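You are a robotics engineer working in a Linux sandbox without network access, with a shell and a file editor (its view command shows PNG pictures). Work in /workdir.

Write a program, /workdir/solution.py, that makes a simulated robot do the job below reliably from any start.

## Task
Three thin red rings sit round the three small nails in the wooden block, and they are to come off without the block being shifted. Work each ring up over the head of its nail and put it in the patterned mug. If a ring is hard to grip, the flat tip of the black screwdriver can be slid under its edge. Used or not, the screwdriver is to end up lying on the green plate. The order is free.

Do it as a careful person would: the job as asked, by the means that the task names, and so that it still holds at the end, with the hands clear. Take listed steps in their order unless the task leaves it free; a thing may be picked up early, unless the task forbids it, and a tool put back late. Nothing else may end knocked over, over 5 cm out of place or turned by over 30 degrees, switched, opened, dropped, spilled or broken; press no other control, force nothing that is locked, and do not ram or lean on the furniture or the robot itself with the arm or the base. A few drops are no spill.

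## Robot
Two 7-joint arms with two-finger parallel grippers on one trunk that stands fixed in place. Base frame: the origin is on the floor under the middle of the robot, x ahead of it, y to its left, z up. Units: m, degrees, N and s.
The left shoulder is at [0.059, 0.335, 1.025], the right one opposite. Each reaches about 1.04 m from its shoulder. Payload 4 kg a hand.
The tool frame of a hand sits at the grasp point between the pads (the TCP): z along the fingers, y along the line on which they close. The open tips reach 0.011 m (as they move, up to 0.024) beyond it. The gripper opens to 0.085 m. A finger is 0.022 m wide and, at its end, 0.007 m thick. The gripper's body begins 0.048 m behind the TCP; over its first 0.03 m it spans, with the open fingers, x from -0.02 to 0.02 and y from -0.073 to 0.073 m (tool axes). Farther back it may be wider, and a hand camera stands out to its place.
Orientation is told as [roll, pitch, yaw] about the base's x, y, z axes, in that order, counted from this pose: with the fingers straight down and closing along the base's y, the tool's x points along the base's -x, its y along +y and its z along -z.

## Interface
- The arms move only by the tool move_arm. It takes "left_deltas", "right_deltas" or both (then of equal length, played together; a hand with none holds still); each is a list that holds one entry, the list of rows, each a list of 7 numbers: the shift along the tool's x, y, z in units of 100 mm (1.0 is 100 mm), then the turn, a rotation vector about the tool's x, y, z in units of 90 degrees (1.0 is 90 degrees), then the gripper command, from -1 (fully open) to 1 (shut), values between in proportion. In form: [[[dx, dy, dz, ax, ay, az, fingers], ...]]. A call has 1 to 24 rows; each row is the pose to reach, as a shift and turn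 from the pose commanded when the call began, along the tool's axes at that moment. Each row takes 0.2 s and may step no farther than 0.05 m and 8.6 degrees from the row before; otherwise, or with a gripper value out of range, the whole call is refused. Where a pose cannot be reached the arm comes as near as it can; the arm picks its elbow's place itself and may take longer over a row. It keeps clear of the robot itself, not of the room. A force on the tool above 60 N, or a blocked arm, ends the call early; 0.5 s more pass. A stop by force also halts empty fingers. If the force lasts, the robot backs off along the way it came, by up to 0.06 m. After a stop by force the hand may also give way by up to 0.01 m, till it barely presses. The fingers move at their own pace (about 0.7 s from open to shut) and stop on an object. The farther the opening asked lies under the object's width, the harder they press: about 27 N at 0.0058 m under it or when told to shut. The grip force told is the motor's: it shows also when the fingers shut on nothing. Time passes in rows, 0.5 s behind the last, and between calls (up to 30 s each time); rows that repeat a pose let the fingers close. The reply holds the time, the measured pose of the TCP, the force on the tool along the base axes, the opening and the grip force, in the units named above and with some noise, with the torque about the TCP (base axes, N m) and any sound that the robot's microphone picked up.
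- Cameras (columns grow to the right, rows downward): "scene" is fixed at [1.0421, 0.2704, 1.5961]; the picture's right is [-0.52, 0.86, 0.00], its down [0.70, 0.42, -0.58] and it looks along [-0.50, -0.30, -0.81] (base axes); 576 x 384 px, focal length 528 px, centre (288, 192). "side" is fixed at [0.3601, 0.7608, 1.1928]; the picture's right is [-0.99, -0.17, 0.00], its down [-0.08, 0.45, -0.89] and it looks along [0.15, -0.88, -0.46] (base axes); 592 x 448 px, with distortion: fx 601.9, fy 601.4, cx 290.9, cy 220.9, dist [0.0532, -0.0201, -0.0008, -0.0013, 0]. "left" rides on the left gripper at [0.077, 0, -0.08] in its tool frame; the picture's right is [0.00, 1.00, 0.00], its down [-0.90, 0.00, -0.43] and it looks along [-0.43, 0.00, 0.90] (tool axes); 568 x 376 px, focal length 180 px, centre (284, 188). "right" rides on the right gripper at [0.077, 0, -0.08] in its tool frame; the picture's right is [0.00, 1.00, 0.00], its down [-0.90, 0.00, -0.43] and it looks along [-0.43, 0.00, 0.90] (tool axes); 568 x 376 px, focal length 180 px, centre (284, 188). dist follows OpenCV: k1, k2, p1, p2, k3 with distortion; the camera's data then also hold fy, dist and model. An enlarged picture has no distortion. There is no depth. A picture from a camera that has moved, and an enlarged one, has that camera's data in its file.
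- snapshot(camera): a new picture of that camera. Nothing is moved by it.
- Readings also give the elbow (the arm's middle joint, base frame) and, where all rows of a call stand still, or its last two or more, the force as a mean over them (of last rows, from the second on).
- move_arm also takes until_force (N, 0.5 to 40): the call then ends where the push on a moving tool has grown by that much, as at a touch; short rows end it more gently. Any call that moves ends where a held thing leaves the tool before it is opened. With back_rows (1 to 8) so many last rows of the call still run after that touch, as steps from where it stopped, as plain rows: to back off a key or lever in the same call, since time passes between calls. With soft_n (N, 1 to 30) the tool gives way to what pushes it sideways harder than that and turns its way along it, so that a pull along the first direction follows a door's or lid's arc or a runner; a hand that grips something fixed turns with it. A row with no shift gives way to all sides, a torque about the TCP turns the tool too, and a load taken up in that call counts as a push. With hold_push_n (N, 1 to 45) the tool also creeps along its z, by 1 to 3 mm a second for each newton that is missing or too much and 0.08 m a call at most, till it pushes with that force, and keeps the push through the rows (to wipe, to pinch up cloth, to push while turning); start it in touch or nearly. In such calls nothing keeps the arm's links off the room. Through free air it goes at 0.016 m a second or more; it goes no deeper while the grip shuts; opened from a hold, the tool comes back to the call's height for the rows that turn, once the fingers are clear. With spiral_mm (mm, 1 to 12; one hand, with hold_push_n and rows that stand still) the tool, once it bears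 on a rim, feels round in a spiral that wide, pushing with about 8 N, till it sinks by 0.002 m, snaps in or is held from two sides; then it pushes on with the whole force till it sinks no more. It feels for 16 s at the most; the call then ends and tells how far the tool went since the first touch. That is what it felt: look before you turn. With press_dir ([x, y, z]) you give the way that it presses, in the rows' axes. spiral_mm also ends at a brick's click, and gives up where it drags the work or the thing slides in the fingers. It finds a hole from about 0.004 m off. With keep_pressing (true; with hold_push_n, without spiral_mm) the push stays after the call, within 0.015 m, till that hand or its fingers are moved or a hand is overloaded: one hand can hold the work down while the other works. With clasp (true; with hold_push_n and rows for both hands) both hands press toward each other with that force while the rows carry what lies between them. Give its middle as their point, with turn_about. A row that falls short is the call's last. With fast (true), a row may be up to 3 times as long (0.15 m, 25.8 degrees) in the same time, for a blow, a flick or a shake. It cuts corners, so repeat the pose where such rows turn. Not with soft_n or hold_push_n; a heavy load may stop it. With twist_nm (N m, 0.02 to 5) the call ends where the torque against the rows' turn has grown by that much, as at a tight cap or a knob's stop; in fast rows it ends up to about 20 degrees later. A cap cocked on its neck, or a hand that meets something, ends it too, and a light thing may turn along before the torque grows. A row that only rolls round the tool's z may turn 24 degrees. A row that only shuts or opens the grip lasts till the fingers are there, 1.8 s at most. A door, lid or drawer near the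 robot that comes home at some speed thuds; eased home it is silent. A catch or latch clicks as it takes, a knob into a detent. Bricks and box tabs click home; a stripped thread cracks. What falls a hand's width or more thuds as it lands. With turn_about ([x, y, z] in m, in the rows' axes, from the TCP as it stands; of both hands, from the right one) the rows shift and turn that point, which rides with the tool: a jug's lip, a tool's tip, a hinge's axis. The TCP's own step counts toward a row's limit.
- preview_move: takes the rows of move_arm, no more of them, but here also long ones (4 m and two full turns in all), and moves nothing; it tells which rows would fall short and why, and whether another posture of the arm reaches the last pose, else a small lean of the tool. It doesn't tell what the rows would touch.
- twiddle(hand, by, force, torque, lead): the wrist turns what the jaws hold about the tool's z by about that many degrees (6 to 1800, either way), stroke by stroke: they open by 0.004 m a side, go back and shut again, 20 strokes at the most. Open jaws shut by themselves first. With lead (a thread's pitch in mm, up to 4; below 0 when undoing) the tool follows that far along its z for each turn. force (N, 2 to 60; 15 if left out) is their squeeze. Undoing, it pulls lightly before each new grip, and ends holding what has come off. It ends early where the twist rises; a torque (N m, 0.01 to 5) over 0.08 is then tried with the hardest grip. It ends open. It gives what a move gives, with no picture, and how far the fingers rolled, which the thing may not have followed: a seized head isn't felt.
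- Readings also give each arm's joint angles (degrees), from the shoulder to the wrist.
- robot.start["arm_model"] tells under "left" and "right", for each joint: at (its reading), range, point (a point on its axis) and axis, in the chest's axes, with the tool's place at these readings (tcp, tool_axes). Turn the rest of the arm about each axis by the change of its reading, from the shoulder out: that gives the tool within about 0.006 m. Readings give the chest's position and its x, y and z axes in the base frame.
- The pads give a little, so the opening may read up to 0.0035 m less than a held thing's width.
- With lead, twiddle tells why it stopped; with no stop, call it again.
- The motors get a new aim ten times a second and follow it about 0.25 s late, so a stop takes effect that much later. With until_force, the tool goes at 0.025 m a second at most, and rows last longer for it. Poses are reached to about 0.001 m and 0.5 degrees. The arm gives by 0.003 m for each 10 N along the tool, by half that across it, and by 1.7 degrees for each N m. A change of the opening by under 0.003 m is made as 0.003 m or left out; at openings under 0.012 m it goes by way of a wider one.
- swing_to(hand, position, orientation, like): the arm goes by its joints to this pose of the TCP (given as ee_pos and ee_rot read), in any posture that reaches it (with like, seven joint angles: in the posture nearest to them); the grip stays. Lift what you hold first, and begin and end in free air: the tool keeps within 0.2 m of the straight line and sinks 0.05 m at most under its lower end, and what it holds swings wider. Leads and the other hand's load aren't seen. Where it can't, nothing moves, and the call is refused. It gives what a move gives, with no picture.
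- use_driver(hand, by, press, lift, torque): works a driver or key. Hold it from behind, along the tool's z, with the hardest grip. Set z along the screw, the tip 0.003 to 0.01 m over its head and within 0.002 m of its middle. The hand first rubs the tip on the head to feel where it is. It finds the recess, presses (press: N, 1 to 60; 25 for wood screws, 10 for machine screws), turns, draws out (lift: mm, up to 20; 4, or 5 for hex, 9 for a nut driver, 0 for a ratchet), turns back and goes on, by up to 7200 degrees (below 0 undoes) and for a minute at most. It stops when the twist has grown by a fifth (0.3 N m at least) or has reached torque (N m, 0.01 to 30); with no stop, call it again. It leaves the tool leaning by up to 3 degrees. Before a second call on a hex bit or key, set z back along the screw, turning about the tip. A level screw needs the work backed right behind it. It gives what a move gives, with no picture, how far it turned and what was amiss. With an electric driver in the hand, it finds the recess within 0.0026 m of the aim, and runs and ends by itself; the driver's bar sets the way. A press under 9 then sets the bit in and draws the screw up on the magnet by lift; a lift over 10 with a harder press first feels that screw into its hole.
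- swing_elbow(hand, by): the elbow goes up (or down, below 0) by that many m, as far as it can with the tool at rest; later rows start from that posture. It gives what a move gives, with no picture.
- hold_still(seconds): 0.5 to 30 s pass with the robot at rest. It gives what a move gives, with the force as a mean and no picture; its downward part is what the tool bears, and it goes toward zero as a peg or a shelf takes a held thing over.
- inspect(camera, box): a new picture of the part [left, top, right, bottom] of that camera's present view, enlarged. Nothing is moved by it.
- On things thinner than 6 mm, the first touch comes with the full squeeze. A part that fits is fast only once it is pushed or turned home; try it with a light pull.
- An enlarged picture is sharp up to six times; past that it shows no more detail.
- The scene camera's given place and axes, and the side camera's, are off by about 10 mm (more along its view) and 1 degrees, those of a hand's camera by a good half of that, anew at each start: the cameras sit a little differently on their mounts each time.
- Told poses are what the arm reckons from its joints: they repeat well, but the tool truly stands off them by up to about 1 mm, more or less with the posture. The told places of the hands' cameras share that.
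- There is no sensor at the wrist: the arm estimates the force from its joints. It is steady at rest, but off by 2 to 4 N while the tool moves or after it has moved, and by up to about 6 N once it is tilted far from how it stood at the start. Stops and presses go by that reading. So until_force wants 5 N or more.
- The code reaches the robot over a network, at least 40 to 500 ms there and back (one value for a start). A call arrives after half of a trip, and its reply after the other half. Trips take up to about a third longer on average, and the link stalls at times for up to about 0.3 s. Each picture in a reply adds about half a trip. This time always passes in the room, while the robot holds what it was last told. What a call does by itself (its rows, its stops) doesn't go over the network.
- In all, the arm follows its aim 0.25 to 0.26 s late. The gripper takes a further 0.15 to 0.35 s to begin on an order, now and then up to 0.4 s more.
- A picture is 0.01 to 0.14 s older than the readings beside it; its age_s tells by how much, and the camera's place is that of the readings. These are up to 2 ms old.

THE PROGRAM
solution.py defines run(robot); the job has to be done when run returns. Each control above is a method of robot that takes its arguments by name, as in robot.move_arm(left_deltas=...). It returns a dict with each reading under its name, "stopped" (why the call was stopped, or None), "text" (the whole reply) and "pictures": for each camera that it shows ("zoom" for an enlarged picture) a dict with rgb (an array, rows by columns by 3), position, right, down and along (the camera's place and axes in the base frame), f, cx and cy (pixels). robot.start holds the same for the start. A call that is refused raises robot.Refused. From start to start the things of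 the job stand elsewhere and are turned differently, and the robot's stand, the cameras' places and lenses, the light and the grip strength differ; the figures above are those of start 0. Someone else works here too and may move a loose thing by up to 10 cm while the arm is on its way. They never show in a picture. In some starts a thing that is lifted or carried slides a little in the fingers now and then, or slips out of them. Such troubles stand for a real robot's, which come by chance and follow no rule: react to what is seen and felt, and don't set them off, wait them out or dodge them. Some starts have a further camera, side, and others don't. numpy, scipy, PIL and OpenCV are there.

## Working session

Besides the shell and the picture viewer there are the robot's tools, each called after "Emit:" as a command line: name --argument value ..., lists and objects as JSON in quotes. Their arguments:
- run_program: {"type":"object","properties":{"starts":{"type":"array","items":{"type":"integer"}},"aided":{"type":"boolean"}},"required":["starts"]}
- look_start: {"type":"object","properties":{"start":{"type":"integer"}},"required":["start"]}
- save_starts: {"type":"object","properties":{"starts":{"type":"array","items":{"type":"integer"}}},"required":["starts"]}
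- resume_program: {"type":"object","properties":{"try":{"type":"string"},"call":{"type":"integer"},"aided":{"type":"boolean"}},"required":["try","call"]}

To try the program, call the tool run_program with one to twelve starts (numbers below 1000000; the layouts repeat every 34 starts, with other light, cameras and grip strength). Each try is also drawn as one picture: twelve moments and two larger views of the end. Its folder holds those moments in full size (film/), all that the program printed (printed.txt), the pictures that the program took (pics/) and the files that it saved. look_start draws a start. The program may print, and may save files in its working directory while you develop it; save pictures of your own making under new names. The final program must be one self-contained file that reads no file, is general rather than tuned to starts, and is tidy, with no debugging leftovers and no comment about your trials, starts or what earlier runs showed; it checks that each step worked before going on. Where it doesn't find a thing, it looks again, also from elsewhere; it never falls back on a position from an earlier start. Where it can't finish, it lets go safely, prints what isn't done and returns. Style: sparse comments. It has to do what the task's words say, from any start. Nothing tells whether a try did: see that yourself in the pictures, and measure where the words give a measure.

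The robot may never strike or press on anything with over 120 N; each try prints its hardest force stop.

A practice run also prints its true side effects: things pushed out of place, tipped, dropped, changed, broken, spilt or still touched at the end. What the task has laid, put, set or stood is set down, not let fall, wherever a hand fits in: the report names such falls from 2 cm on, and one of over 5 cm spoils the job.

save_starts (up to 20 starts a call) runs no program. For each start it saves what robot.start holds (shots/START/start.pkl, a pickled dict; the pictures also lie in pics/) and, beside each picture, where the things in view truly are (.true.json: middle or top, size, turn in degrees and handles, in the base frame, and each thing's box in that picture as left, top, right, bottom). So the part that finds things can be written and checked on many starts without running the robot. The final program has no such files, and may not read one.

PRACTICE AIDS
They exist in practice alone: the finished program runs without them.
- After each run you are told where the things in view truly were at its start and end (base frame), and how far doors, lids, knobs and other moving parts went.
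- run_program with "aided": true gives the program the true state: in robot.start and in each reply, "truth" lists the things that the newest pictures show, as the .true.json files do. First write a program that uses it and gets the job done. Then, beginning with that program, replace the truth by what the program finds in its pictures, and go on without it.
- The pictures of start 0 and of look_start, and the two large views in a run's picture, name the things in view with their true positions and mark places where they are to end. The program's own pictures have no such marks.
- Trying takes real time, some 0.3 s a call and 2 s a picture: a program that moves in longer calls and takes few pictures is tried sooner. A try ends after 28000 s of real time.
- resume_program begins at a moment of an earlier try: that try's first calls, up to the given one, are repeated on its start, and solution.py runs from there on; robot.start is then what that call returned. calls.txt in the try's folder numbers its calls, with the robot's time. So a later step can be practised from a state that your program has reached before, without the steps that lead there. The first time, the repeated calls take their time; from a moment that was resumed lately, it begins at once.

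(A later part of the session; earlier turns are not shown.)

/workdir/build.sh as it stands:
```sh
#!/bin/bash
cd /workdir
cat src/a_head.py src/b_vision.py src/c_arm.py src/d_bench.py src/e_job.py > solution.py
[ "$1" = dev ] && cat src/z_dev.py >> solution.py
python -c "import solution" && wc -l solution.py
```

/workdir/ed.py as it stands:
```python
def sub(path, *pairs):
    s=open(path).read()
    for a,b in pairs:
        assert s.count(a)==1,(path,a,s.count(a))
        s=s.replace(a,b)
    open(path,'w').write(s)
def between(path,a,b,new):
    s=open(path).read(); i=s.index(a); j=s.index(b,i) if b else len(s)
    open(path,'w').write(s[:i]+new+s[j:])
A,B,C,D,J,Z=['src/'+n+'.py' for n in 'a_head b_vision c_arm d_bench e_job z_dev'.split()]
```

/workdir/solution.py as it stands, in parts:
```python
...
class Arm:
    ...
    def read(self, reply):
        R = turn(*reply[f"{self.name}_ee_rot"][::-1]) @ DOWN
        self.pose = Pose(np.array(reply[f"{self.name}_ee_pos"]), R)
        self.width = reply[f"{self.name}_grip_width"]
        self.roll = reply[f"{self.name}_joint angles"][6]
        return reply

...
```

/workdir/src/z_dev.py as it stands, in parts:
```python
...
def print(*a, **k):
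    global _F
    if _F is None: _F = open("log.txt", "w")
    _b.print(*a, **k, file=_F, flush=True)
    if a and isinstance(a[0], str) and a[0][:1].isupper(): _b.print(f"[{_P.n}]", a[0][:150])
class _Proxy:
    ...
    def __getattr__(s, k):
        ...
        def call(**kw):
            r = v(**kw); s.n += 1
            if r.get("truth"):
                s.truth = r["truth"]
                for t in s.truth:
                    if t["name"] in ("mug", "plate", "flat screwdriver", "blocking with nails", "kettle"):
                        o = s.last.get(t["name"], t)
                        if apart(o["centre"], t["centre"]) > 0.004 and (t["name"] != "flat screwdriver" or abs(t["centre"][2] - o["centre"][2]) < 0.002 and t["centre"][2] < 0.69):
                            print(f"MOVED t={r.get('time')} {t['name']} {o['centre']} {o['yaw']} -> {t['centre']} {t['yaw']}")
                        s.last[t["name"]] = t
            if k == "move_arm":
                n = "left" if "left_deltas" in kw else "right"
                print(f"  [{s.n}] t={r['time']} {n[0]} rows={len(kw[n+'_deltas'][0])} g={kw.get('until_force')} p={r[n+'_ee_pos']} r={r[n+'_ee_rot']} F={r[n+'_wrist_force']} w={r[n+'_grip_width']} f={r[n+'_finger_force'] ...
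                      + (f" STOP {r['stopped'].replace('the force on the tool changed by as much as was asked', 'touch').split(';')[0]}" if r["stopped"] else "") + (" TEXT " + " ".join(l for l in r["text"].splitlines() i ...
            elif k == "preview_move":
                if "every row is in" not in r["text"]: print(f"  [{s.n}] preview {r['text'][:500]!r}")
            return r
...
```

Emit:
run_program --starts '[1020,1021,1022,1023,1024,1025,1026,1027,1028,1029,1030,1031]'

```text
start 1020: the program ran to its end; ended at 196 s after 172 calls; force stops 0; side effects: none; picture: runs/032_start1020/film.png
truly, at the start (base frame, m): hose washer middle [0.516, 0.134, 0.749], turned -135.0 degrees; mug middle [0.578, 0.236, 0.698], turned -143.0 degrees; hose washer middle [0.573, 0.078, 0.749], turned -135.0 degrees; hose washer middle [0.629, 0.021, 0.749], turned -90.0 degrees; flat screwdriver middle [0.476, 0.033, 0.673], turned -37.0 degrees; plate middle [0.765, -0.185, 0.669], turned 171.0 degrees; first nail middle [0.516, 0.134, 0.761], slid to 0.0 (shut 0.0, open 0.022); third nail middle [0.629, 0.021, 0.761], slid to 0.0 (shut 0.0, open 0.022); second nail middle [0.573, 0.078, 0.761], slid to 0.0 (shut 0.0, open 0.022); blocking with nails middle [0.573, 0.078, 0.702], turned -135.0 degrees; kettle lid middle [0.834, 0.416, 0.873], turned to -0.0 degrees (shut 0.0, open 82.0); kettle switch middle [0.724, 0.41, 0.696], turned to 0.0 degrees (shut 0.0, open 14.0)
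truly, at the end (base frame, m): hose washer middle [0.591, 0.246, 0.666], turned -173.0 degrees; mug middle [0.578, 0.237, 0.698], turned -143.0 degrees; hose washer middle [0.589, 0.249, 0.669], turned -127.0 degrees; hose washer middle [0.59, 0.249, 0.673], turned -71.0 degrees; flat screwdriver middle [0.78, -0.189, 0.687], turned -15.0 degrees; plate middle [0.765, -0.186, 0.669], turned 171.0 degrees; first nail middle [0.516, 0.135, 0.761], slid to -0.0 (shut 0.0, open 0.022); second nail middle [0.573, 0.078, 0.761], slid to -0.0 (shut 0.0, open 0.022)
truly, parts that move: first nail slides from 0 (shut) to 22 (open) mm: 0 at the start, 0 to 0 on the way, -0 at the end; third nail slides from 0 (shut) to 22 (open) mm: 0 at the start, 0 to 0 on the way, -0 at the end; second nail slides from 0 (shut) to 22 (open) mm: 0 at the start, 0 to 0 on the way, -0 at the end; kettle lid turns from 0 (shut) to 82 (open) degrees: -0 at the start, -0 to -0 on the way, -0 at the end; kettle switch turns from 0 (shut) to 14 (open) degrees: 0 at the start, 0 to 0 on the way, 0 at the end; microwave time dial turns from 0 (shut) to 330 (open) degrees: -0 at the start, -0 to -0 on the way, -0 at the end

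start 1021: the program ran to its end; ended at 228 s after 182 calls; force stops 0; side effects: none; picture: runs/032_start1021/film.png
truly, at the start (base frame, m): hose washer middle [0.516, 0.064, 0.749], turned -135.0 degrees; mug middle [0.736, 0.08, 0.698], turned 12.0 degrees; hose washer middle [0.573, 0.007, 0.749], turned -135.0 degrees; hose washer middle [0.629, -0.049, 0.749], turned -90.0 degrees; flat screwdriver middle [0.419, -0.028, 0.673], turned -27.0 degrees; plate middle [0.806, -0.229, 0.669], turned 143.0 degrees; first nail middle [0.516, 0.064, 0.761], slid to 0.0 (shut 0.0, open 0.022); third nail middle [0.629, -0.049, 0.761], slid to 0.0 (shut 0.0, open 0.022); second nail middle [0.573, 0.007, 0.761], slid to 0.0 (shut 0.0, open 0.022); blocking with nails middle [0.573, 0.007, 0.702], turned -135.0 degrees; kettle lid middle [0.834, 0.345, 0.873], turned to -0.0 degrees (shut 0.0, open 82.0); kettle switch middle [0.724, 0.339, 0.696], turned to 0.0 degrees (shut 0.0, open 14.0); kettle middle [0.822, 0.32, 0.772], turned -115.0 degrees
truly, at the end (base frame, m): hose washer middle [0.721, 0.079, 0.673], turned -122.0 degrees; mug middle [0.736, 0.081, 0.698], turned 11.0 degrees; hose washer middle [0.724, 0.08, 0.669], turned -119.0 degrees; hose washer middle [0.723, 0.079, 0.666], turned -98.0 degrees; flat screwdriver middle [0.815, -0.231, 0.688], turned 0.0 degrees; plate middle [0.806, -0.229, 0.669], turned 142.0 degrees; first nail middle [0.516, 0.064, 0.761], slid to 0.0 (shut 0.0, open 0.022); takeout box middle [0.29, 0.658, 0.76], turned -45.0 degrees
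truly, parts that move: first nail slides from 0 (shut) to 22 (open) mm: 0 at the start, 0 to 0 on the way, 0 at the end; third nail slides from 0 (shut) to 22 (open) mm: 0 at the start, 0 to 0 on the way, -0 at the end; second nail slides from 0 (shut) to 22 (open) mm: 0 at the start, 0 to 0 on the way, -0 at the end; kettle lid turns from 0 (shut) to 82 (open) degrees: -0 at the start, -0 to -0 on the way, -0 at the end; kettle switch turns from 0 (shut) to 14 (open) degrees: 0 at the start, 0 to 0 on the way, 0 at the end; microwave time dial turns from 0 (shut) to 330 (open) degrees: -0 at the start, -0 to -0 on the way, -0 at the end
Setback: the screwdriver is no longer where it was.

start 1022: the program ran to its end; ended at 212 s after 157 calls; force stops 0; side effects: none; picture: runs/032_start1022/film.png
truly, at the start (base frame, m): hose washer middle [0.516, 0.134, 0.749], turned -135.0 degrees; mug middle [0.68, 0.139, 0.698], turned 129.0 degrees; hose washer middle [0.573, 0.078, 0.749], turned -135.0 degrees; hose washer middle [0.629, 0.021, 0.749], turned -90.0 degrees; flat screwdriver middle [0.457, 0.014, 0.673], turned -29.0 degrees; plate middle [0.805, -0.151, 0.669], turned -129.0 degrees; third nail middle [0.629, 0.021, 0.761], slid to 0.0 (shut 0.0, open 0.022); first nail middle [0.516, 0.134, 0.761], slid to 0.0 (shut 0.0, open 0.022); second nail middle [0.573, 0.078, 0.761], slid to 0.0 (shut 0.0, open 0.022); kettle lid middle [0.834, 0.416, 0.873], turned to -0.0 degrees (shut 0.0, open 82.0); blocking with nails middle [0.573, 0.078, 0.702], turned -135.0 degrees; kettle switch middle [0.724, 0.41, 0.696], turned to 0.0 degrees (shut 0.0, open 14.0)
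truly, at the end (base frame, m): hose washer middle [0.69, 0.128, 0.673], turned -132.0 degrees; mug middle [0.68, 0.139, 0.698], turned 129.0 degrees; hose washer middle [0.689, 0.128, 0.666], turned -137.0 degrees; hose washer middle [0.688, 0.128, 0.669], turned -83.0 degrees; flat screwdriver middle [0.819, -0.15, 0.687], turned 0.0 degrees; plate middle [0.806, -0.15, 0.669], turned -130.0 degrees; first nail middle [0.516, 0.135, 0.761], slid to 0.0 (shut 0.0, open 0.022); second nail middle [0.573, 0.078, 0.761], slid to 0.0 (shut 0.0, open 0.022)
truly, parts that move: third nail slides from 0 (shut) to 22 (open) mm: 0 at the start, 0 to 0 on the way, -0 at the end; first nail slides from 0 (shut) to 22 (open) mm: 0 at the start, 0 to 0 on the way, 0 at the end; second nail slides from 0 (shut) to 22 (open) mm: 0 at the start, 0 to 0 on the way, 0 at the end; kettle lid turns from 0 (shut) to 82 (open) degrees: -0 at the start, -0 to -0 on the way, -0 at the end; kettle switch turns from 0 (shut) to 14 (open) degrees: 0 at the start, 0 to 0 on the way, 0 at the end; microwave time dial turns from 0 (shut) to 330 (open) degrees: -0 at the start, -0 to -0 on the way, -0 at the end

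start 1023: the program ran to its end; ended at 203 s after 161 calls; force stops 0; side effects: none; picture: runs/032_start1023/film.png
truly, at the start (base frame, m): hose washer middle [0.481, 0.099, 0.749], turned -135.0 degrees; mug middle [0.741, 0.104, 0.698], turned 116.0 degrees; hose washer middle [0.537, 0.043, 0.749], turned -135.0 degrees; hose washer middle [0.594, -0.014, 0.749], turned -90.0 degrees; flat screwdriver middle [0.491, -0.058, 0.673], turned -46.0 degrees; plate middle [0.751, -0.188, 0.669], turned -134.0 degrees; third nail middle [0.594, -0.014, 0.761], slid to 0.0 (shut 0.0, open 0.022); second nail middle [0.537, 0.043, 0.761], slid to 0.0 (shut 0.0, open 0.022); first nail middle [0.481, 0.099, 0.761], slid to 0.0 (shut 0.0, open 0.022); blocking with nails middle [0.537, 0.043, 0.702], turned -135.0 degrees; kettle lid middle [0.799, 0.381, 0.873], turned to -0.0 degrees (shut 0.0, open 82.0); kettle switch middle [0.689, 0.375, 0.696], turned to 0.0 degrees (shut 0.0, open 14.0); kettle middle [0.786, 0.356, 0.772], turned -115.0 degrees
truly, at the end (base frame, m): hose washer middle [0.759, 0.097, 0.67], turned -150.0 degrees; mug middle [0.74, 0.104, 0.698], turned 117.0 degrees; hose washer middle [0.751, 0.09, 0.668], turned -114.0 degrees; hose washer middle [0.742, 0.08, 0.666], turned -97.0 degrees; flat screwdriver middle [0.754, -0.193, 0.688], turned -45.0 degrees; plate middle [0.751, -0.188, 0.669], turned -134.0 degrees; first nail middle [0.481, 0.099, 0.761], slid to -0.0 (shut 0.0, open 0.022); second nail middle [0.537, 0.043, 0.761], slid to 0.0 (shut 0.0, open 0.022); kettle lid middle [0.798, 0.381, 0.873], turned to -0.0 degrees (shut 0.0, open 82.0)
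truly, parts that move: third nail slides from 0 (shut) to 22 (open) mm: 0 at the start, 0 to 0 on the way, -0 at the end; second nail slides from 0 (shut) to 22 (open) mm: 0 at the start, 0 to 0 on the way, 0 at the end; first nail slides from 0 (shut) to 22 (open) mm: 0 at the start, 0 to 0 on the way, -0 at the end; kettle lid turns from 0 (shut) to 82 (open) degrees: -0 at the start, -0 to -0 on the way, -0 at the end; kettle switch turns from 0 (shut) to 14 (open) degrees: 0 at the start, 0 to 0 on the way, 0 at the end; microwave time dial turns from 0 (shut) to 330 (open) degrees: -0 at the start, -0 to -0 on the way, -0 at the end

start 1024: the program ran to its end; ended at 227 s after 149 calls; force stops 0; side effects: none; picture: runs/032_start1024/film.png
truly, at the start (base frame, m): hose washer middle [0.36, -0.27, 0.749], turned 180.0 degrees; mug middle [0.715, -0.492, 0.698], turned -20.0 degrees; hose washer middle [0.36, -0.35, 0.749], turned 180.0 degrees; hose washer middle [0.36, -0.43, 0.749], turned -135.0 degrees; flat screwdriver middle [0.241, -0.368, 0.673], turned -102.0 degrees; plate middle [0.367, -0.672, 0.669], turned -84.0 degrees; kettle plug middle [0.56, -0.801, 1.16], turned 180.0 degrees; kettle cord middle [0.638, -0.689, 0.787]; third nail middle [0.36, -0.43, 0.761], slid to 0.0 (shut 0.0, open 0.022); first nail middle [0.36, -0.27, 0.761], slid to 0.0 (shut 0.0, open 0.022); second nail middle [0.36, -0.35, 0.761], slid to 0.0 (shut 0.0, open 0.022); plywood board middle [0.58, -0.45, 0.649], turned 180.0 degrees; blocking with nails middle [0.36, -0.35, 0.702], turned 180.0 degrees; microwave time dial middle [0.473, 0.126, 0.597], turned to -0.0 degrees (shut 0.0, open 330.0); kettle lid middle [0.784, -0.296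, 0.873], turned to -0.0 degrees (shut 0.0, open 82.0)
truly, at the end (base frame, m): hose washer middle [0.699, -0.485, 0.673], turned 154.0 degrees; mug middle [0.715, -0.492, 0.698], turned -20.0 degrees; hose washer middle [0.701, -0.486, 0.669], turned 176.0 degrees; hose washer middle [0.703, -0.485, 0.666], turned 98.0 degrees; flat screwdriver middle [0.354, -0.663, 0.687], turned 150.0 degrees; plate middle [0.368, -0.673, 0.669], turned -85.0 degrees; second nail middle [0.36, -0.35, 0.761], slid to -0.0 (shut 0.0, open 0.022); first nail middle [0.36, -0.27, 0.761], slid to -0.0 (shut 0.0, open 0.022); third nail middle [0.36, -0.43, 0.761], slid to 0.0 (shut 0.0, open 0.022); blocking with nails middle [0.36, -0.35, 0.702], turned 180.0 degrees; soda cup middle [0.58, 0.525, 0.815], turned 180.0 degrees; takeout box middle [0.62, 0.31, 0.76], turned -90.0 degrees; kettle lid middle [0.784, -0.296, 0.873], turned to -0.0 degrees (shut 0.0, open 82.0)
truly, parts that move: third nail slides from 0 (shut) to 22 (open) mm: 0 at the start, 0 to 0 on the way, 0 at the end; first nail slides from 0 (shut) to 22 (open) mm: 0 at the start, 0 to 0 on the way, -0 at the end; second nail slides from 0 (shut) to 22 (open) mm: 0 at the start, 0 to 0 on the way, -0 at the end; microwave time dial turns from 0 (shut) to 330 (open) degrees: -0 at the start, -0 to -0 on the way, -0 at the end; kettle lid turns from 0 (shut) to 82 (open) degrees: -0 at the start, -0 to -0 on the way, -0 at the end; kettle switch turns from 0 (shut) to 14 (open) degrees: 0 at the start, 0 to 0 on the way, 0 at the end
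Setback: the right arm stopped: stopped in row 13 (right hand): the arm was blocked (forearm on something outside); the commanded pose is now the measured one.

start 1025: the program ran to its end; ended at 264 s after 161 calls; force stops 0; side effects: none; picture: runs/032_start1025/film.png
truly, at the start (base frame, m): hose washer middle [0.481, 0.099, 0.749], turned -135.0 degrees; mug middle [0.607, 0.186, 0.698], turned 42.0 degrees; hose washer middle [0.537, 0.042, 0.749], turned -135.0 degrees; hose washer middle [0.594, -0.014, 0.749], turned -90.0 degrees; flat screwdriver middle [0.506, -0.137, 0.673], turned 134.0 degrees; plate middle [0.764, -0.141, 0.669], turned -135.0 degrees; first nail middle [0.481, 0.099, 0.761], slid to 0.0 (shut 0.0, open 0.022); second nail middle [0.537, 0.042, 0.761], slid to 0.0 (shut 0.0, open 0.022); third nail middle [0.594, -0.014, 0.761], slid to 0.0 (shut 0.0, open 0.022); blocking with nails middle [0.537, 0.042, 0.702], turned -135.0 degrees; kettle lid middle [0.799, 0.381, 0.873], turned to -0.0 degrees (shut 0.0, open 82.0); kettle switch middle [0.689, 0.375, 0.696], turned to 0.0 degrees (shut 0.0, open 14.0); kettle middle [0.786, 0.355, 0.772], turned -115.0 degrees
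truly, at the end (base frame, m): hose washer middle [0.598, 0.178, 0.666], turned -155.0 degrees; mug middle [0.609, 0.187, 0.698], turned 44.0 degrees; hose washer middle [0.597, 0.176, 0.669], turned -118.0 degrees; hose washer middle [0.6, 0.161, 0.671], turned -21.0 degrees; flat screwdriver middle [0.767, -0.148, 0.688], turned -46.0 degrees; plate middle [0.765, -0.141, 0.669], turned -136.0 degrees; first nail middle [0.481, 0.099, 0.761], slid to 0.0 (shut 0.0, open 0.022); second nail middle [0.537, 0.043, 0.761], slid to -0.0 (shut 0.0, open 0.022); kettle lid middle [0.799, 0.381, 0.873], turned to -0.0 degrees (shut 0.0, open 82.0)
truly, parts that move: first nail slides from 0 (shut) to 22 (open) mm: 0 at the start, 0 to 0 on the way, 0 at the end; second nail slides from 0 (shut) to 22 (open) mm: 0 at the start, 0 to 0 on the way, -0 at the end; third nail slides from 0 (shut) to 22 (open) mm: 0 at the start, 0 to 0 on the way, 0 at the end; kettle lid turns from 0 (shut) to 82 (open) degrees: -0 at the start, -0 to -0 on the way, -0 at the end; kettle switch turns from 0 (shut) to 14 (open) degrees: 0 at the start, 0 to 0 on the way, 0 at the end; microwave time dial turns from 0 (shut) to 330 (open) degrees: -0 at the start, -0 to -0 on the way, -0 at the end

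start 1026: the program ran to its end; ended at 244 s after 212 calls; force stops 0; side effects: none; picture: runs/032_start1026/film.png
truly, at the start (base frame, m): hose washer middle [0.516, 0.134, 0.749], turned -135.0 degrees; mug middle [0.538, 0.323, 0.698], turned 5.0 degrees; hose washer middle [0.573, 0.078, 0.749], turned -135.0 degrees; hose washer middle [0.629, 0.021, 0.749], turned -90.0 degrees; flat screwdriver middle [0.465, 0.018, 0.673], turned -60.0 degrees; plate middle [0.783, -0.182, 0.669], turned -40.0 degrees; first nail middle [0.516, 0.134, 0.761], slid to 0.0 (shut 0.0, open 0.022); second nail middle [0.573, 0.078, 0.761], slid to 0.0 (shut 0.0, open 0.022); third nail middle [0.629, 0.021, 0.761], slid to 0.0 (shut 0.0, open 0.022); blocking with nails middle [0.573, 0.078, 0.702], turned -135.0 degrees; kettle lid middle [0.834, 0.416, 0.873], turned to -0.0 degrees (shut 0.0, open 82.0); kettle switch middle [0.724, 0.41, 0.696], turned to 0.0 degrees (shut 0.0, open 14.0)
truly, at the end (base frame, m): hose washer middle [0.522, 0.323, 0.666], turned -180.0 degrees; mug middle [0.537, 0.323, 0.698], turned 5.0 degrees; hose washer middle [0.513, 0.314, 0.669], turned 3.0 degrees; hose washer middle [0.521, 0.325, 0.672], turned -76.0 degrees; flat screwdriver middle [0.799, -0.183, 0.687], turned 2.0 degrees; plate middle [0.783, -0.182, 0.669], turned -40.0 degrees; first nail middle [0.516, 0.135, 0.761], slid to 0.0 (shut 0.0, open 0.022); second nail middle [0.573, 0.078, 0.761], slid to 0.0 (shut 0.0, open 0.022)
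truly, parts that move: first nail slides from 0 (shut) to 22 (open) mm: 0 at the start, 0 to 0 on the way, 0 at the end; second nail slides from 0 (shut) to 22 (open) mm: 0 at the start, 0 to 0 on the way, 0 at the end; third nail slides from 0 (shut) to 22 (open) mm: 0 at the start, 0 to 0 on the way, -0 at the end; kettle lid turns from 0 (shut) to 82 (open) degrees: -0 at the start, -0 to -0 on the way, -0 at the end; kettle switch turns from 0 (shut) to 14 (open) degrees: 0 at the start, 0 to 0 on the way, 0 at the end; microwave time dial turns from 0 (shut) to 330 (open) degrees: -0 at the start, -0 to -0 on the way, -0 at the end; microwave start button slides from 0 (shut) to 2 (open) mm: -0 at the start, -0 to -0 on the way, -0 at the end
Setback: the right arm stopped: stopped in row 5 (right hand): the held thing left the tool; the commanded pose is now the measured one.

start 1027: the program ran to its end; ended at 203 s after 157 calls; force stops 0; side effects: none; picture: runs/032_start1027/film.png
truly, at the start (base frame, m): hose washer middle [0.481, 0.099, 0.749], turned -135.0 degrees; mug middle [0.603, 0.203, 0.698], turned 93.0 degrees; hose washer middle [0.537, 0.043, 0.749], turned -135.0 degrees; hose washer middle [0.594, -0.014, 0.749], turned -90.0 degrees; flat screwdriver middle [0.462, -0.055, 0.673], turned 120.0 degrees; plate middle [0.735, -0.22, 0.669], turned -51.0 degrees; third nail middle [0.594, -0.014, 0.761], slid to 0.0 (shut 0.0, open 0.022); first nail middle [0.481, 0.099, 0.761], slid to 0.0 (shut 0.0, open 0.022); second nail middle [0.537, 0.043, 0.761], slid to 0.0 (shut 0.0, open 0.022); blocking with nails middle [0.537, 0.043, 0.702], turned -135.0 degrees; kettle lid middle [0.799, 0.381, 0.873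], turned to -0.0 degrees (shut 0.0, open 82.0); kettle switch middle [0.689, 0.375, 0.696], turned to 0.0 degrees (shut 0.0, open 14.0); kettle middle [0.786, 0.356, 0.772], turned -115.0 degrees
truly, at the end (base frame, m): hose washer middle [0.601, 0.188, 0.666], turned -175.0 degrees; mug middle [0.604, 0.204, 0.698], turned 94.0 degrees; hose washer middle [0.604, 0.192, 0.669], turned -121.0 degrees; hose washer middle [0.605, 0.19, 0.673], turned -72.0 degrees; flat screwdriver middle [0.74, -0.207, 0.687], turned 75.0 degrees; plate middle [0.735, -0.219, 0.669], turned -51.0 degrees; first nail middle [0.481, 0.099, 0.761], slid to -0.0 (shut 0.0, open 0.022); second nail middle [0.537, 0.043, 0.761], slid to -0.0 (shut 0.0, open 0.022); kettle lid middle [0.798, 0.381, 0.873], turned to -0.0 degrees (shut 0.0, open 82.0)
truly, parts that move: third nail slides from 0 (shut) to 22 (open) mm: 0 at the start, 0 to 0 on the way, -0 at the end; first nail slides from 0 (shut) to 22 (open) mm: 0 at the start, 0 to 0 on the way, -0 at the end; second nail slides from 0 (shut) to 22 (open) mm: 0 at the start, 0 to 0 on the way, -0 at the end; kettle lid turns from 0 (shut) to 82 (open) degrees: -0 at the start, -0 to -0 on the way, -0 at the end; kettle switch turns from 0 (shut) to 14 (open) degrees: 0 at the start, 0 to 0 on the way, 0 at the end; microwave time dial turns from 0 (shut) to 330 (open) degrees: -0 at the start, -0 to -0 on the way, -0 at the end

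start 1028: the program ran to its end; ended at 301 s after 248 calls; force stops 0; side effects: none; picture: runs/032_start1028/film.png
truly, at the start (base frame, m): hose washer middle [0.445, 0.134, 0.749], turned -135.0 degrees; mug middle [0.517, 0.217, 0.698], turned -29.0 degrees; hose washer middle [0.502, 0.078, 0.749], turned -135.0 degrees; hose washer middle [0.559, 0.021, 0.749], turned -90.0 degrees; flat screwdriver middle [0.474, -0.049, 0.673], turned -45.0 degrees; plate middle [0.769, -0.137, 0.669], turned 132.0 degrees; first nail middle [0.445, 0.134, 0.761], slid to 0.0 (shut 0.0, open 0.022); second nail middle [0.502, 0.078, 0.761], slid to 0.0 (shut 0.0, open 0.022); kettle lid middle [0.763, 0.416, 0.873], turned to -0.0 degrees (shut 0.0, open 82.0); third nail middle [0.559, 0.021, 0.761], slid to 0.0 (shut 0.0, open 0.022); blocking with nails middle [0.502, 0.078, 0.702], turned -135.0 degrees; kettle switch middle [0.653, 0.41, 0.696], turned to 0.0 degrees (shut 0.0, open 14.0); kettle middle [0.751, 0.391, 0.772], turned -115.0 degrees
truly, at the end (base frame, m): hose washer middle [0.503, 0.226, 0.666], turned -113.0 degrees; mug middle [0.516, 0.218, 0.698], turned -30.0 degrees; hose washer middle [0.503, 0.226, 0.669], turned -122.0 degrees; hose washer middle [0.503, 0.227, 0.673], turned -70.0 degrees; flat screwdriver middle [0.774, -0.138, 0.688], turned 0.0 degrees; plate middle [0.77, -0.137, 0.669], turned 133.0 degrees; first nail middle [0.445, 0.135, 0.761], slid to 0.0 (shut 0.0, open 0.022); second nail middle [0.502, 0.078, 0.761], slid to -0.0 (shut 0.0, open 0.022); blocking with nails middle [0.502, 0.078, 0.702], turned -135.0 degrees; kettle switch middle [0.653, 0.41, 0.696], turned to 0.0 degrees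 (shut 0.0, open 14.0)
truly, parts that move: first nail slides from 0 (shut) to 22 (open) mm: 0 at the start, 0 to 0 on the way, 0 at the end; second nail slides from 0 (shut) to 22 (open) mm: 0 at the start, 0 to 0 on the way, -0 at the end; kettle lid turns from 0 (shut) to 82 (open) degrees: -0 at the start, -0 to -0 on the way, -0 at the end; third nail slides from 0 (shut) to 22 (open) mm: 0 at the start, 0 to 0 on the way, 0 at the end; kettle switch turns from 0 (shut) to 14 (open) degrees: 0 at the start, 0 to 0 on the way, 0 at the end; microwave time dial turns from 0 (shut) to 330 (open) degrees: -0 at the start, -0 to -0 on the way, -0 at the end
Setback: the screwdriver is no longer where it was.
Setback: the right arm stopped: stopped in row 10 (right hand): the held thing left the tool; the commanded pose is now the measured one.
Setback: the right arm stopped: stopped in row 6 (right hand): the held thing left the tool; the commanded pose is now the measured one.
Setback: the screwdriver slipped out of the fingers.

start 1029: the program ran to its end; ended at 244 s after 179 calls; force stops 0; side effects: none; picture: runs/032_start1029/film.png
truly, at the start (base frame, m): hose washer middle [0.445, 0.134, 0.749], turned -135.0 degrees; mug middle [0.52, 0.228, 0.698], turned 15.0 degrees; hose washer middle [0.502, 0.078, 0.749], turned -135.0 degrees; hose washer middle [0.559, 0.021, 0.749], turned -90.0 degrees; flat screwdriver middle [0.354, 0.018, 0.673], turned 141.0 degrees; plate middle [0.736, -0.134, 0.669], turned -138.0 degrees; first nail middle [0.445, 0.134, 0.761], slid to 0.0 (shut 0.0, open 0.022); third nail middle [0.559, 0.021, 0.761], slid to 0.0 (shut 0.0, open 0.022); second nail middle [0.502, 0.078, 0.761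], slid to 0.0 (shut 0.0, open 0.022); blocking with nails middle [0.502, 0.078, 0.702], turned -135.0 degrees; kettle lid middle [0.763, 0.416, 0.873], turned to -0.0 degrees (shut 0.0, open 82.0); kettle switch middle [0.653, 0.41, 0.696], turned to 0.0 degrees (shut 0.0, open 14.0); kettle middle [0.751, 0.391, 0.772], turned -115.0 degrees; plywood board middle [0.728, 0.163, 0.649], turned -135.0 degrees
truly, at the end (base frame, m): hose washer middle [0.502, 0.219, 0.666], turned -152.0 degrees; mug middle [0.52, 0.23, 0.698], turned 15.0 degrees; hose washer middle [0.506, 0.227, 0.669], turned -121.0 degrees; hose washer middle [0.504, 0.223, 0.673], turned -72.0 degrees; flat screwdriver middle [0.741, -0.121, 0.687], turned 75.0 degrees; plate middle [0.736, -0.133, 0.669], turned -138.0 degrees; first nail middle [0.445, 0.134, 0.761], slid to 0.0 (shut 0.0, open 0.022); second nail middle [0.502, 0.078, 0.761], slid to -0.0 (shut 0.0, open 0.022); kettle lid middle [0.763, 0.416, 0.873], turned to -0.0 degrees (shut 0.0, open 82.0); blocking with nails middle [0.502, 0.078, 0.702], turned -135.0 degrees; kettle switch middle [0.653, 0.41, 0.696], turned to 0.0 degrees (shut 0.0, open 14.0)
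truly, parts that move: first nail slides from 0 (shut) to 22 (open) mm: 0 at the start, 0 to 0 on the way, 0 at the end; third nail slides from 0 (shut) to 22 (open) mm: 0 at the start, 0 to 0 on the way, -0 at the end; second nail slides from 0 (shut) to 22 (open) mm: 0 at the start, 0 to 0 on the way, -0 at the end; kettle lid turns from 0 (shut) to 82 (open) degrees: -0 at the start, -0 to -0 on the way, -0 at the end; kettle switch turns from 0 (shut) to 14 (open) degrees: 0 at the start, 0 to 0 on the way, 0 at the end; microwave time dial turns from 0 (shut) to 330 (open) degrees: -0 at the start, -0 to -0 on the way, -0 at the end
Setback: the handle is not between the fingers.

start 1030: the program ran to its end; ended at 301 s after 185 calls; force stops 0; side effects: none; picture: runs/032_start1030/film.png
truly, at the start (base frame, m): hose washer middle [0.481, 0.099, 0.749], turned -135.0 degrees; mug middle [0.507, 0.262, 0.698], turned -177.0 degrees; hose washer middle [0.537, 0.043, 0.749], turned -135.0 degrees; hose washer middle [0.594, -0.014, 0.749], turned -90.0 degrees; flat screwdriver middle [0.484, -0.098, 0.673], turned 139.0 degrees; plate middle [0.718, -0.263, 0.669], turned 45.0 degrees; first nail middle [0.481, 0.099, 0.761], slid to 0.0 (shut 0.0, open 0.022); third nail middle [0.594, -0.014, 0.761], slid to 0.0 (shut 0.0, open 0.022); second nail middle [0.537, 0.043, 0.761], slid to 0.0 (shut 0.0, open 0.022); kettle lid middle [0.799, 0.381, 0.873], turned to -0.0 degrees (shut 0.0, open 82.0); blocking with nails middle [0.537, 0.043, 0.702], turned -135.0 degrees; kettle switch middle [0.689, 0.375, 0.696], turned to 0.0 degrees (shut 0.0, open 14.0); kettle middle [0.786, 0.356, 0.772], turned -115.0 degrees
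truly, at the end (base frame, m): hose washer middle [0.522, 0.262, 0.666], turned -177.0 degrees; mug middle [0.507, 0.262, 0.698], turned -177.0 degrees; hose washer middle [0.521, 0.263, 0.669], turned -109.0 degrees; hose washer middle [0.522, 0.262, 0.673], turned -69.0 degrees; flat screwdriver middle [0.717, -0.269, 0.688], turned -105.0 degrees; plate middle [0.719, -0.263, 0.669], turned 44.0 degrees; first nail middle [0.481, 0.099, 0.761], slid to 0.0 (shut 0.0, open 0.022); second nail middle [0.537, 0.043, 0.761], slid to 0.0 (shut 0.0, open 0.022); kettle lid middle [0.798, 0.381, 0.873], turned to -0.0 degrees (shut 0.0, open 82.0)
truly, parts that move: first nail slides from 0 (shut) to 22 (open) mm: 0 at the start, 0 to 0 on the way, 0 at the end; third nail slides from 0 (shut) to 22 (open) mm: 0 at the start, 0 to 0 on the way, 0 at the end; second nail slides from 0 (shut) to 22 (open) mm: 0 at the start, 0 to 0 on the way, 0 at the end; kettle lid turns from 0 (shut) to 82 (open) degrees: -0 at the start, -0 to -0 on the way, -0 at the end; kettle switch turns from 0 (shut) to 14 (open) degrees: 0 at the start, 0 to 0 on the way, 0 at the end; microwave time dial turns from 0 (shut) to 330 (open) degrees: -0 at the start, -0 to -0 on the way, -0 at the end
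Setback: the handle is not between the fingers.

start 1031: the program ran to its end; ended at 224 s after 159 calls; force stops 0; side effects: none; picture: runs/032_start1031/film.png
truly, at the start (base frame, m): hose washer middle [0.516, 0.134, 0.749], turned -135.0 degrees; mug middle [0.634, 0.208, 0.698], turned 138.0 degrees; hose washer middle [0.573, 0.078, 0.749], turned -135.0 degrees; hose washer middle [0.629, 0.021, 0.749], turned -90.0 degrees; flat screwdriver middle [0.546, -0.09, 0.673], turned -34.0 degrees; plate middle [0.83, -0.162, 0.669], turned 135.0 degrees; third nail middle [0.629, 0.021, 0.761], slid to 0.0 (shut 0.0, open 0.022); first nail middle [0.516, 0.134, 0.761], slid to 0.0 (shut 0.0, open 0.022); kettle lid middle [0.834, 0.416, 0.873], turned to -0.0 degrees (shut 0.0, open 82.0); second nail middle [0.573, 0.078, 0.761], slid to 0.0 (shut 0.0, open 0.022); kettle switch middle [0.724, 0.41, 0.696], turned to 0.0 degrees (shut 0.0, open 14.0); blocking with nails middle [0.573, 0.078, 0.702], turned -135.0 degrees; kettle middle [0.822, 0.391, 0.772], turned -115.0 degrees; kettle base middle [0.835, 0.42, 0.669], turned -115.0 degrees; plywood board middle [0.799, 0.163, 0.649], turned -135.0 degrees
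truly, at the end (base frame, m): hose washer middle [0.645, 0.198, 0.669], turned -142.0 degrees; mug middle [0.634, 0.208, 0.698], turned 137.0 degrees; hose washer middle [0.645, 0.198, 0.666], turned -138.0 degrees; hose washer middle [0.637, 0.195, 0.673], turned -83.0 degrees; flat screwdriver middle [0.837, -0.148, 0.687], turned 74.0 degrees; plate middle [0.83, -0.163, 0.669], turned 135.0 degrees; first nail middle [0.516, 0.135, 0.761], slid to 0.0 (shut 0.0, open 0.022); second nail middle [0.573, 0.078, 0.761], slid to -0.0 (shut 0.0, open 0.022)
truly, parts that move: third nail slides from 0 (shut) to 22 (open) mm: 0 at the start, 0 to 0 on the way, 0 at the end; first nail slides from 0 (shut) to 22 (open) mm: 0 at the start, 0 to 0 on the way, 0 at the end; kettle lid turns from 0 (shut) to 82 (open) degrees: -0 at the start, -0 to -0 on the way, -0 at the end; second nail slides from 0 (shut) to 22 (open) mm: 0 at the start, 0 to 0 on the way, -0 at the end; kettle switch turns from 0 (shut) to 14 (open) degrees: 0 at the start, 0 to 0 on the way, 0 at the end; microwave time dial turns from 0 (shut) to 330 (open) degrees: -0 at the start, -0 to -0 on the way, -0 at the end
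```

View /workdir/runs/032_start1024/film.png

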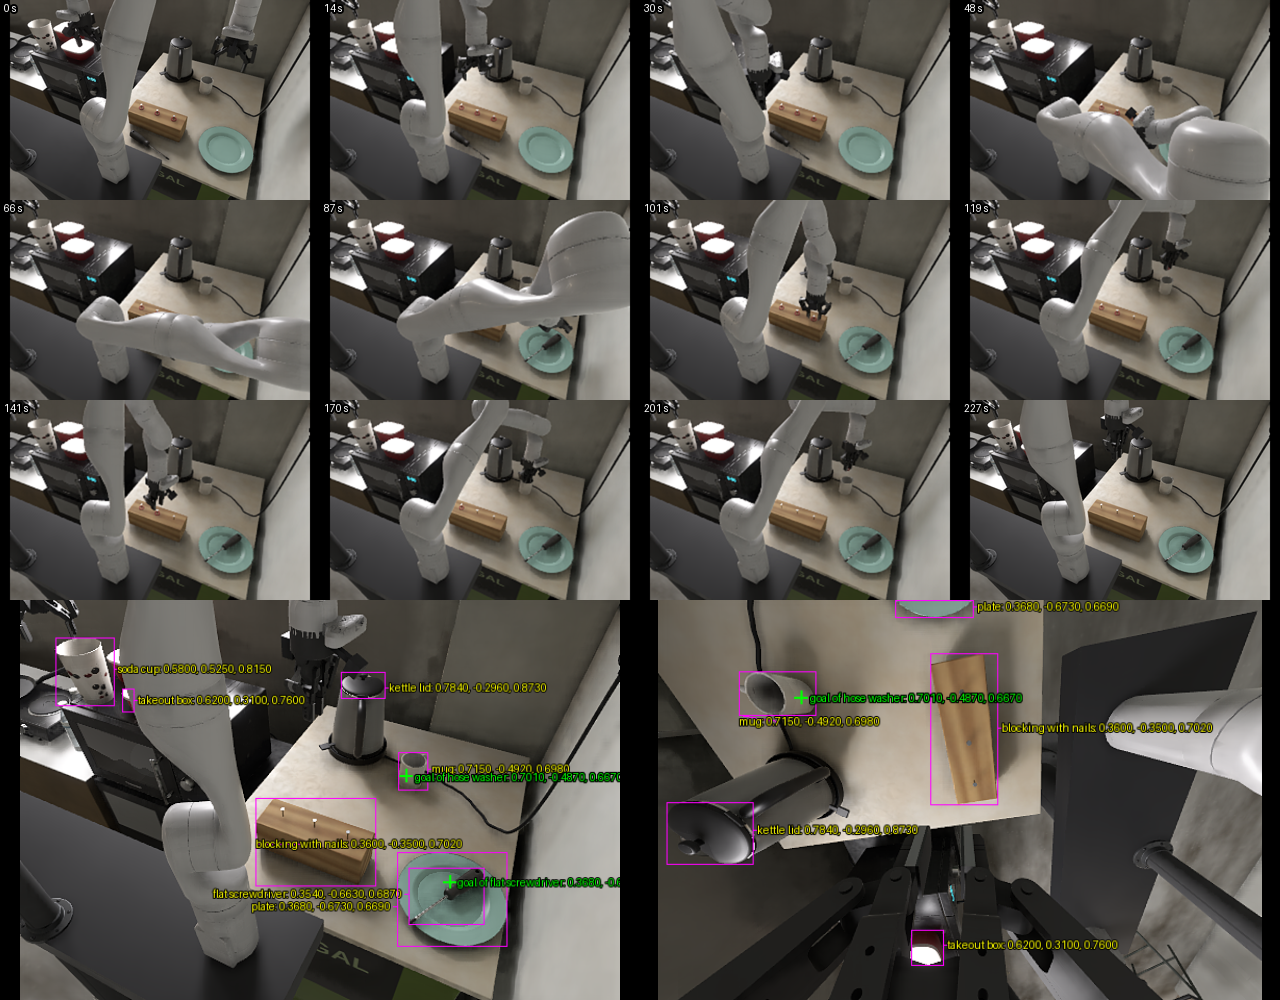

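```bash
cd /workdir && ls runs/032_start1024 runs/032_start1024/film; head -70 runs/032_start1024/calls.txt | cut -c1-100 | paste - - - | head -30; ls runs | grep -E "start(4|38|72|106)$"
```

```text
runs/032_start1024:
calls.txt
film
film.png
pics
printed.txt
solution.py

runs/032_start1024/film:
00_0s.png
01_14s.png
02_30s.png
03_48s.png
04_66s.png
05_87s.png
06_101s.png
07_119s.png
08_141s.png
09_170s.png
10_201s.png
11_227s.png
1 0.2 s snapshot	2 0.6 s snapshot	3 0.9 s snapshot
4 5.4 s preview_move	5 8.9 s move_arm	6 9.6 s preview_move
7 12.6 s move_arm	8 12.9 s inspect	9 13.2 s inspect
10 13.6 s inspect	11 14.5 s preview_move	12 15.9 s move_arm
13 16.1 s inspect	14 16.9 s preview_move	15 19.5 s move_arm
16 19.7 s inspect	17 20.4 s preview_move	18 24.3 s move_arm
19 24.5 s inspect	20 25.8 s preview_move	21 28.3 s move_arm
22 28.6 s inspect	23 29.7 s inspect	24 30.0 s inspect
25 30.8 s preview_move	26 33.7 s move_arm	27 33.9 s inspect
28 34.3 s inspect	29 34.7 s inspect	30 36.9 s move_arm
31 37.5 s preview_move	32 42.8 s move_arm	33 44.8 s move_arm
34 45.0 s inspect	35 45.5 s inspect	36 46.9 s preview_move
37 47.9 s move_arm	38 53.2 s move_arm	39 57.2 s move_arm
40 58.9 s move_arm	41 60.6 s move_arm	42 60.9 s snapshot
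43 62.9 s move_arm	44 65.6 s preview_move	45 68.9 s move_arm
46 70.5 s preview_move	47 75.2 s move_arm	48 75.5 s inspect
49 75.9 s inspect	50 77.4 s preview_move	51 79.5 s move_arm
52 82.1 s move_arm	53 83.6 s move_arm	54 85.3 s move_arm
55 87.5 s move_arm	56 88.0 s preview_move	57 90.7 s move_arm
58 90.9 s inspect	59 92.0 s inspect	60 93.8 s move_arm
61 94.5 s preview_move	62 96.8 s move_arm	63 97.0 s inspect
64 97.8 s preview_move	65 98.7 s move_arm	66 100.8 s move_arm
67 103.9 s move_arm	68 104.8 s move_arm	69 106.7 s move_arm
70 106.9 s inspect		
011_start4
012_start38
020_start106
021_start106
022_start106
023_start106
023_start72
024_start72
025_start72
026_start72
027_start72
```

```bash
cd /workdir && cp solution.py exp/final_v1.py && python - <<'E'
from ed import *
sub(Z,("""j7={r[n+'_joint angles'][6]}\"""","""j7={r[n+'_joint angles'][6]} E={r[n+'_elbow']} J={r[n+'_joint angles'][:6]}\""""),
('''            elif k == "preview_move":''','''            elif k == "swing_elbow":
                n = kw["hand"]; print(f"  [{s.n}] t={r['time']} swing_elbow {kw['by']:.3f} p={r[n+'_ee_pos']} r={r[n+'_ee_rot']} j7={r[n+'_joint angles'][6]} E={r[n+'_elbow']} J={r[n+'_joint angles'][:6]} {r['stopped']} {r['text'].splitlines()[0][:150]}")
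            elif k == "preview_move":'''))
E
./build.sh dev
```

```text
1329 solution.py
```

Emit:
run_program --starts '[1024,1028]' --aided true

```text
start 1024: the program ran to its end; ended at 235 s after 152 calls; force stops 0; side effects: none; picture: runs/033_start1024/film.png
truly, at the start (base frame, m): hose washer middle [0.36, -0.27, 0.749], turned 180.0 degrees; mug middle [0.715, -0.492, 0.698], turned -20.0 degrees; hose washer middle [0.36, -0.35, 0.749], turned 180.0 degrees; hose washer middle [0.36, -0.43, 0.749], turned -135.0 degrees; flat screwdriver middle [0.241, -0.368, 0.673], turned -102.0 degrees; plate middle [0.367, -0.672, 0.669], turned -84.0 degrees; kettle plug middle [0.56, -0.801, 1.16], turned 180.0 degrees; kettle cord middle [0.638, -0.689, 0.787]; third nail middle [0.36, -0.43, 0.761], slid to 0.0 (shut 0.0, open 0.022); first nail middle [0.36, -0.27, 0.761], slid to 0.0 (shut 0.0, open 0.022); second nail middle [0.36, -0.35, 0.761], slid to 0.0 (shut 0.0, open 0.022); plywood board middle [0.58, -0.45, 0.649], turned 180.0 degrees; blocking with nails middle [0.36, -0.35, 0.702], turned 180.0 degrees; microwave time dial middle [0.473, 0.126, 0.597], turned to -0.0 degrees (shut 0.0, open 330.0); kettle lid middle [0.784, -0.296, 0.873], turned to -0.0 degrees (shut 0.0, open 82.0)
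truly, at the end (base frame, m): hose washer middle [0.701, -0.486, 0.673], turned 150.0 degrees; mug middle [0.716, -0.491, 0.698], turned -20.0 degrees; hose washer middle [0.702, -0.484, 0.669], turned 176.0 degrees; hose washer middle [0.702, -0.484, 0.666], turned 99.0 degrees; flat screwdriver middle [0.353, -0.663, 0.687], turned 151.0 degrees; plate middle [0.367, -0.671, 0.669], turned -83.0 degrees; second nail middle [0.36, -0.35, 0.761], slid to 0.0 (shut 0.0, open 0.022); first nail middle [0.36, -0.27, 0.761], slid to 0.0 (shut 0.0, open 0.022); third nail middle [0.36, -0.43, 0.761], slid to -0.0 (shut 0.0, open 0.022); blocking with nails middle [0.36, -0.35, 0.702], turned -180.0 degrees; soda cup middle [0.58, 0.525, 0.815], turned 180.0 degrees; takeout box middle [0.62, 0.31, 0.76], turned -90.0 degrees; kettle lid middle [0.784, -0.296, 0.873], turned to -0.0 degrees (shut 0.0, open 82.0)
truly, parts that move: third nail slides from 0 (shut) to 22 (open) mm: 0 at the start, 0 to 0 on the way, -0 at the end; first nail slides from 0 (shut) to 22 (open) mm: 0 at the start, 0 to 0 on the way, 0 at the end; second nail slides from 0 (shut) to 22 (open) mm: 0 at the start, 0 to 0 on the way, 0 at the end; microwave time dial turns from 0 (shut) to 330 (open) degrees: -0 at the start, -0 to -0 on the way, -0 at the end; kettle lid turns from 0 (shut) to 82 (open) degrees: -0 at the start, -0 to -0 on the way, -0 at the end; kettle switch turns from 0 (shut) to 14 (open) degrees: 0 at the start, 0 to 0 on the way, 0 at the end
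[49] Setback: the right arm stopped: stopped in row 12 (right hand): the arm was blocked; the commanded pose is now the measured one.

start 1028: the program ran to its end; ended at 231 s after 186 calls; force stops 0; side effects: none; picture: runs/033_start1028/film.png
truly, at the start (base frame, m): hose washer middle [0.445, 0.134, 0.749], turned -135.0 degrees; mug middle [0.517, 0.217, 0.698], turned -29.0 degrees; hose washer middle [0.502, 0.078, 0.749], turned -135.0 degrees; hose washer middle [0.559, 0.021, 0.749], turned -90.0 degrees; flat screwdriver middle [0.474, -0.049, 0.673], turned -45.0 degrees; plate middle [0.769, -0.137, 0.669], turned 132.0 degrees; first nail middle [0.445, 0.134, 0.761], slid to 0.0 (shut 0.0, open 0.022); second nail middle [0.502, 0.078, 0.761], slid to 0.0 (shut 0.0, open 0.022); kettle lid middle [0.763, 0.416, 0.873], turned to -0.0 degrees (shut 0.0, open 82.0); third nail middle [0.559, 0.021, 0.761], slid to 0.0 (shut 0.0, open 0.022); blocking with nails middle [0.502, 0.078, 0.702], turned -135.0 degrees; kettle switch middle [0.653, 0.41, 0.696], turned to 0.0 degrees (shut 0.0, open 14.0); kettle middle [0.751, 0.391, 0.772], turned -115.0 degrees
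truly, at the end (base frame, m): hose washer middle [0.503, 0.225, 0.666], turned -129.0 degrees; mug middle [0.516, 0.218, 0.698], turned -30.0 degrees; hose washer middle [0.503, 0.225, 0.669], turned -118.0 degrees; hose washer middle [0.5, 0.226, 0.673], turned -68.0 degrees; flat screwdriver middle [0.784, -0.137, 0.687], turned 1.0 degrees; plate middle [0.771, -0.137, 0.669], turned 132.0 degrees; first nail middle [0.445, 0.135, 0.761], slid to -0.0 (shut 0.0, open 0.022); second nail middle [0.502, 0.078, 0.761], slid to 0.0 (shut 0.0, open 0.022); blocking with nails middle [0.502, 0.078, 0.702], turned -135.0 degrees; kettle switch middle [0.653, 0.41, 0.696], turned to 0.0 degrees (shut 0.0, open 14.0)
truly, parts that move: first nail slides from 0 (shut) to 22 (open) mm: 0 at the start, 0 to 0 on the way, -0 at the end; second nail slides from 0 (shut) to 22 (open) mm: 0 at the start, 0 to 0 on the way, 0 at the end; kettle lid turns from 0 (shut) to 82 (open) degrees: -0 at the start, -0 to -0 on the way, -0 at the end; third nail slides from 0 (shut) to 22 (open) mm: 0 at the start, 0 to 0 on the way, -0 at the end; kettle switch turns from 0 (shut) to 14 (open) degrees: 0 at the start, 0 to 0 on the way, 0 at the end; microwave time dial turns from 0 (shut) to 330 (open) degrees: -0 at the start, -0 to -0 on the way, -0 at the end
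[39] Setback: the screwdriver is no longer where it was.
```

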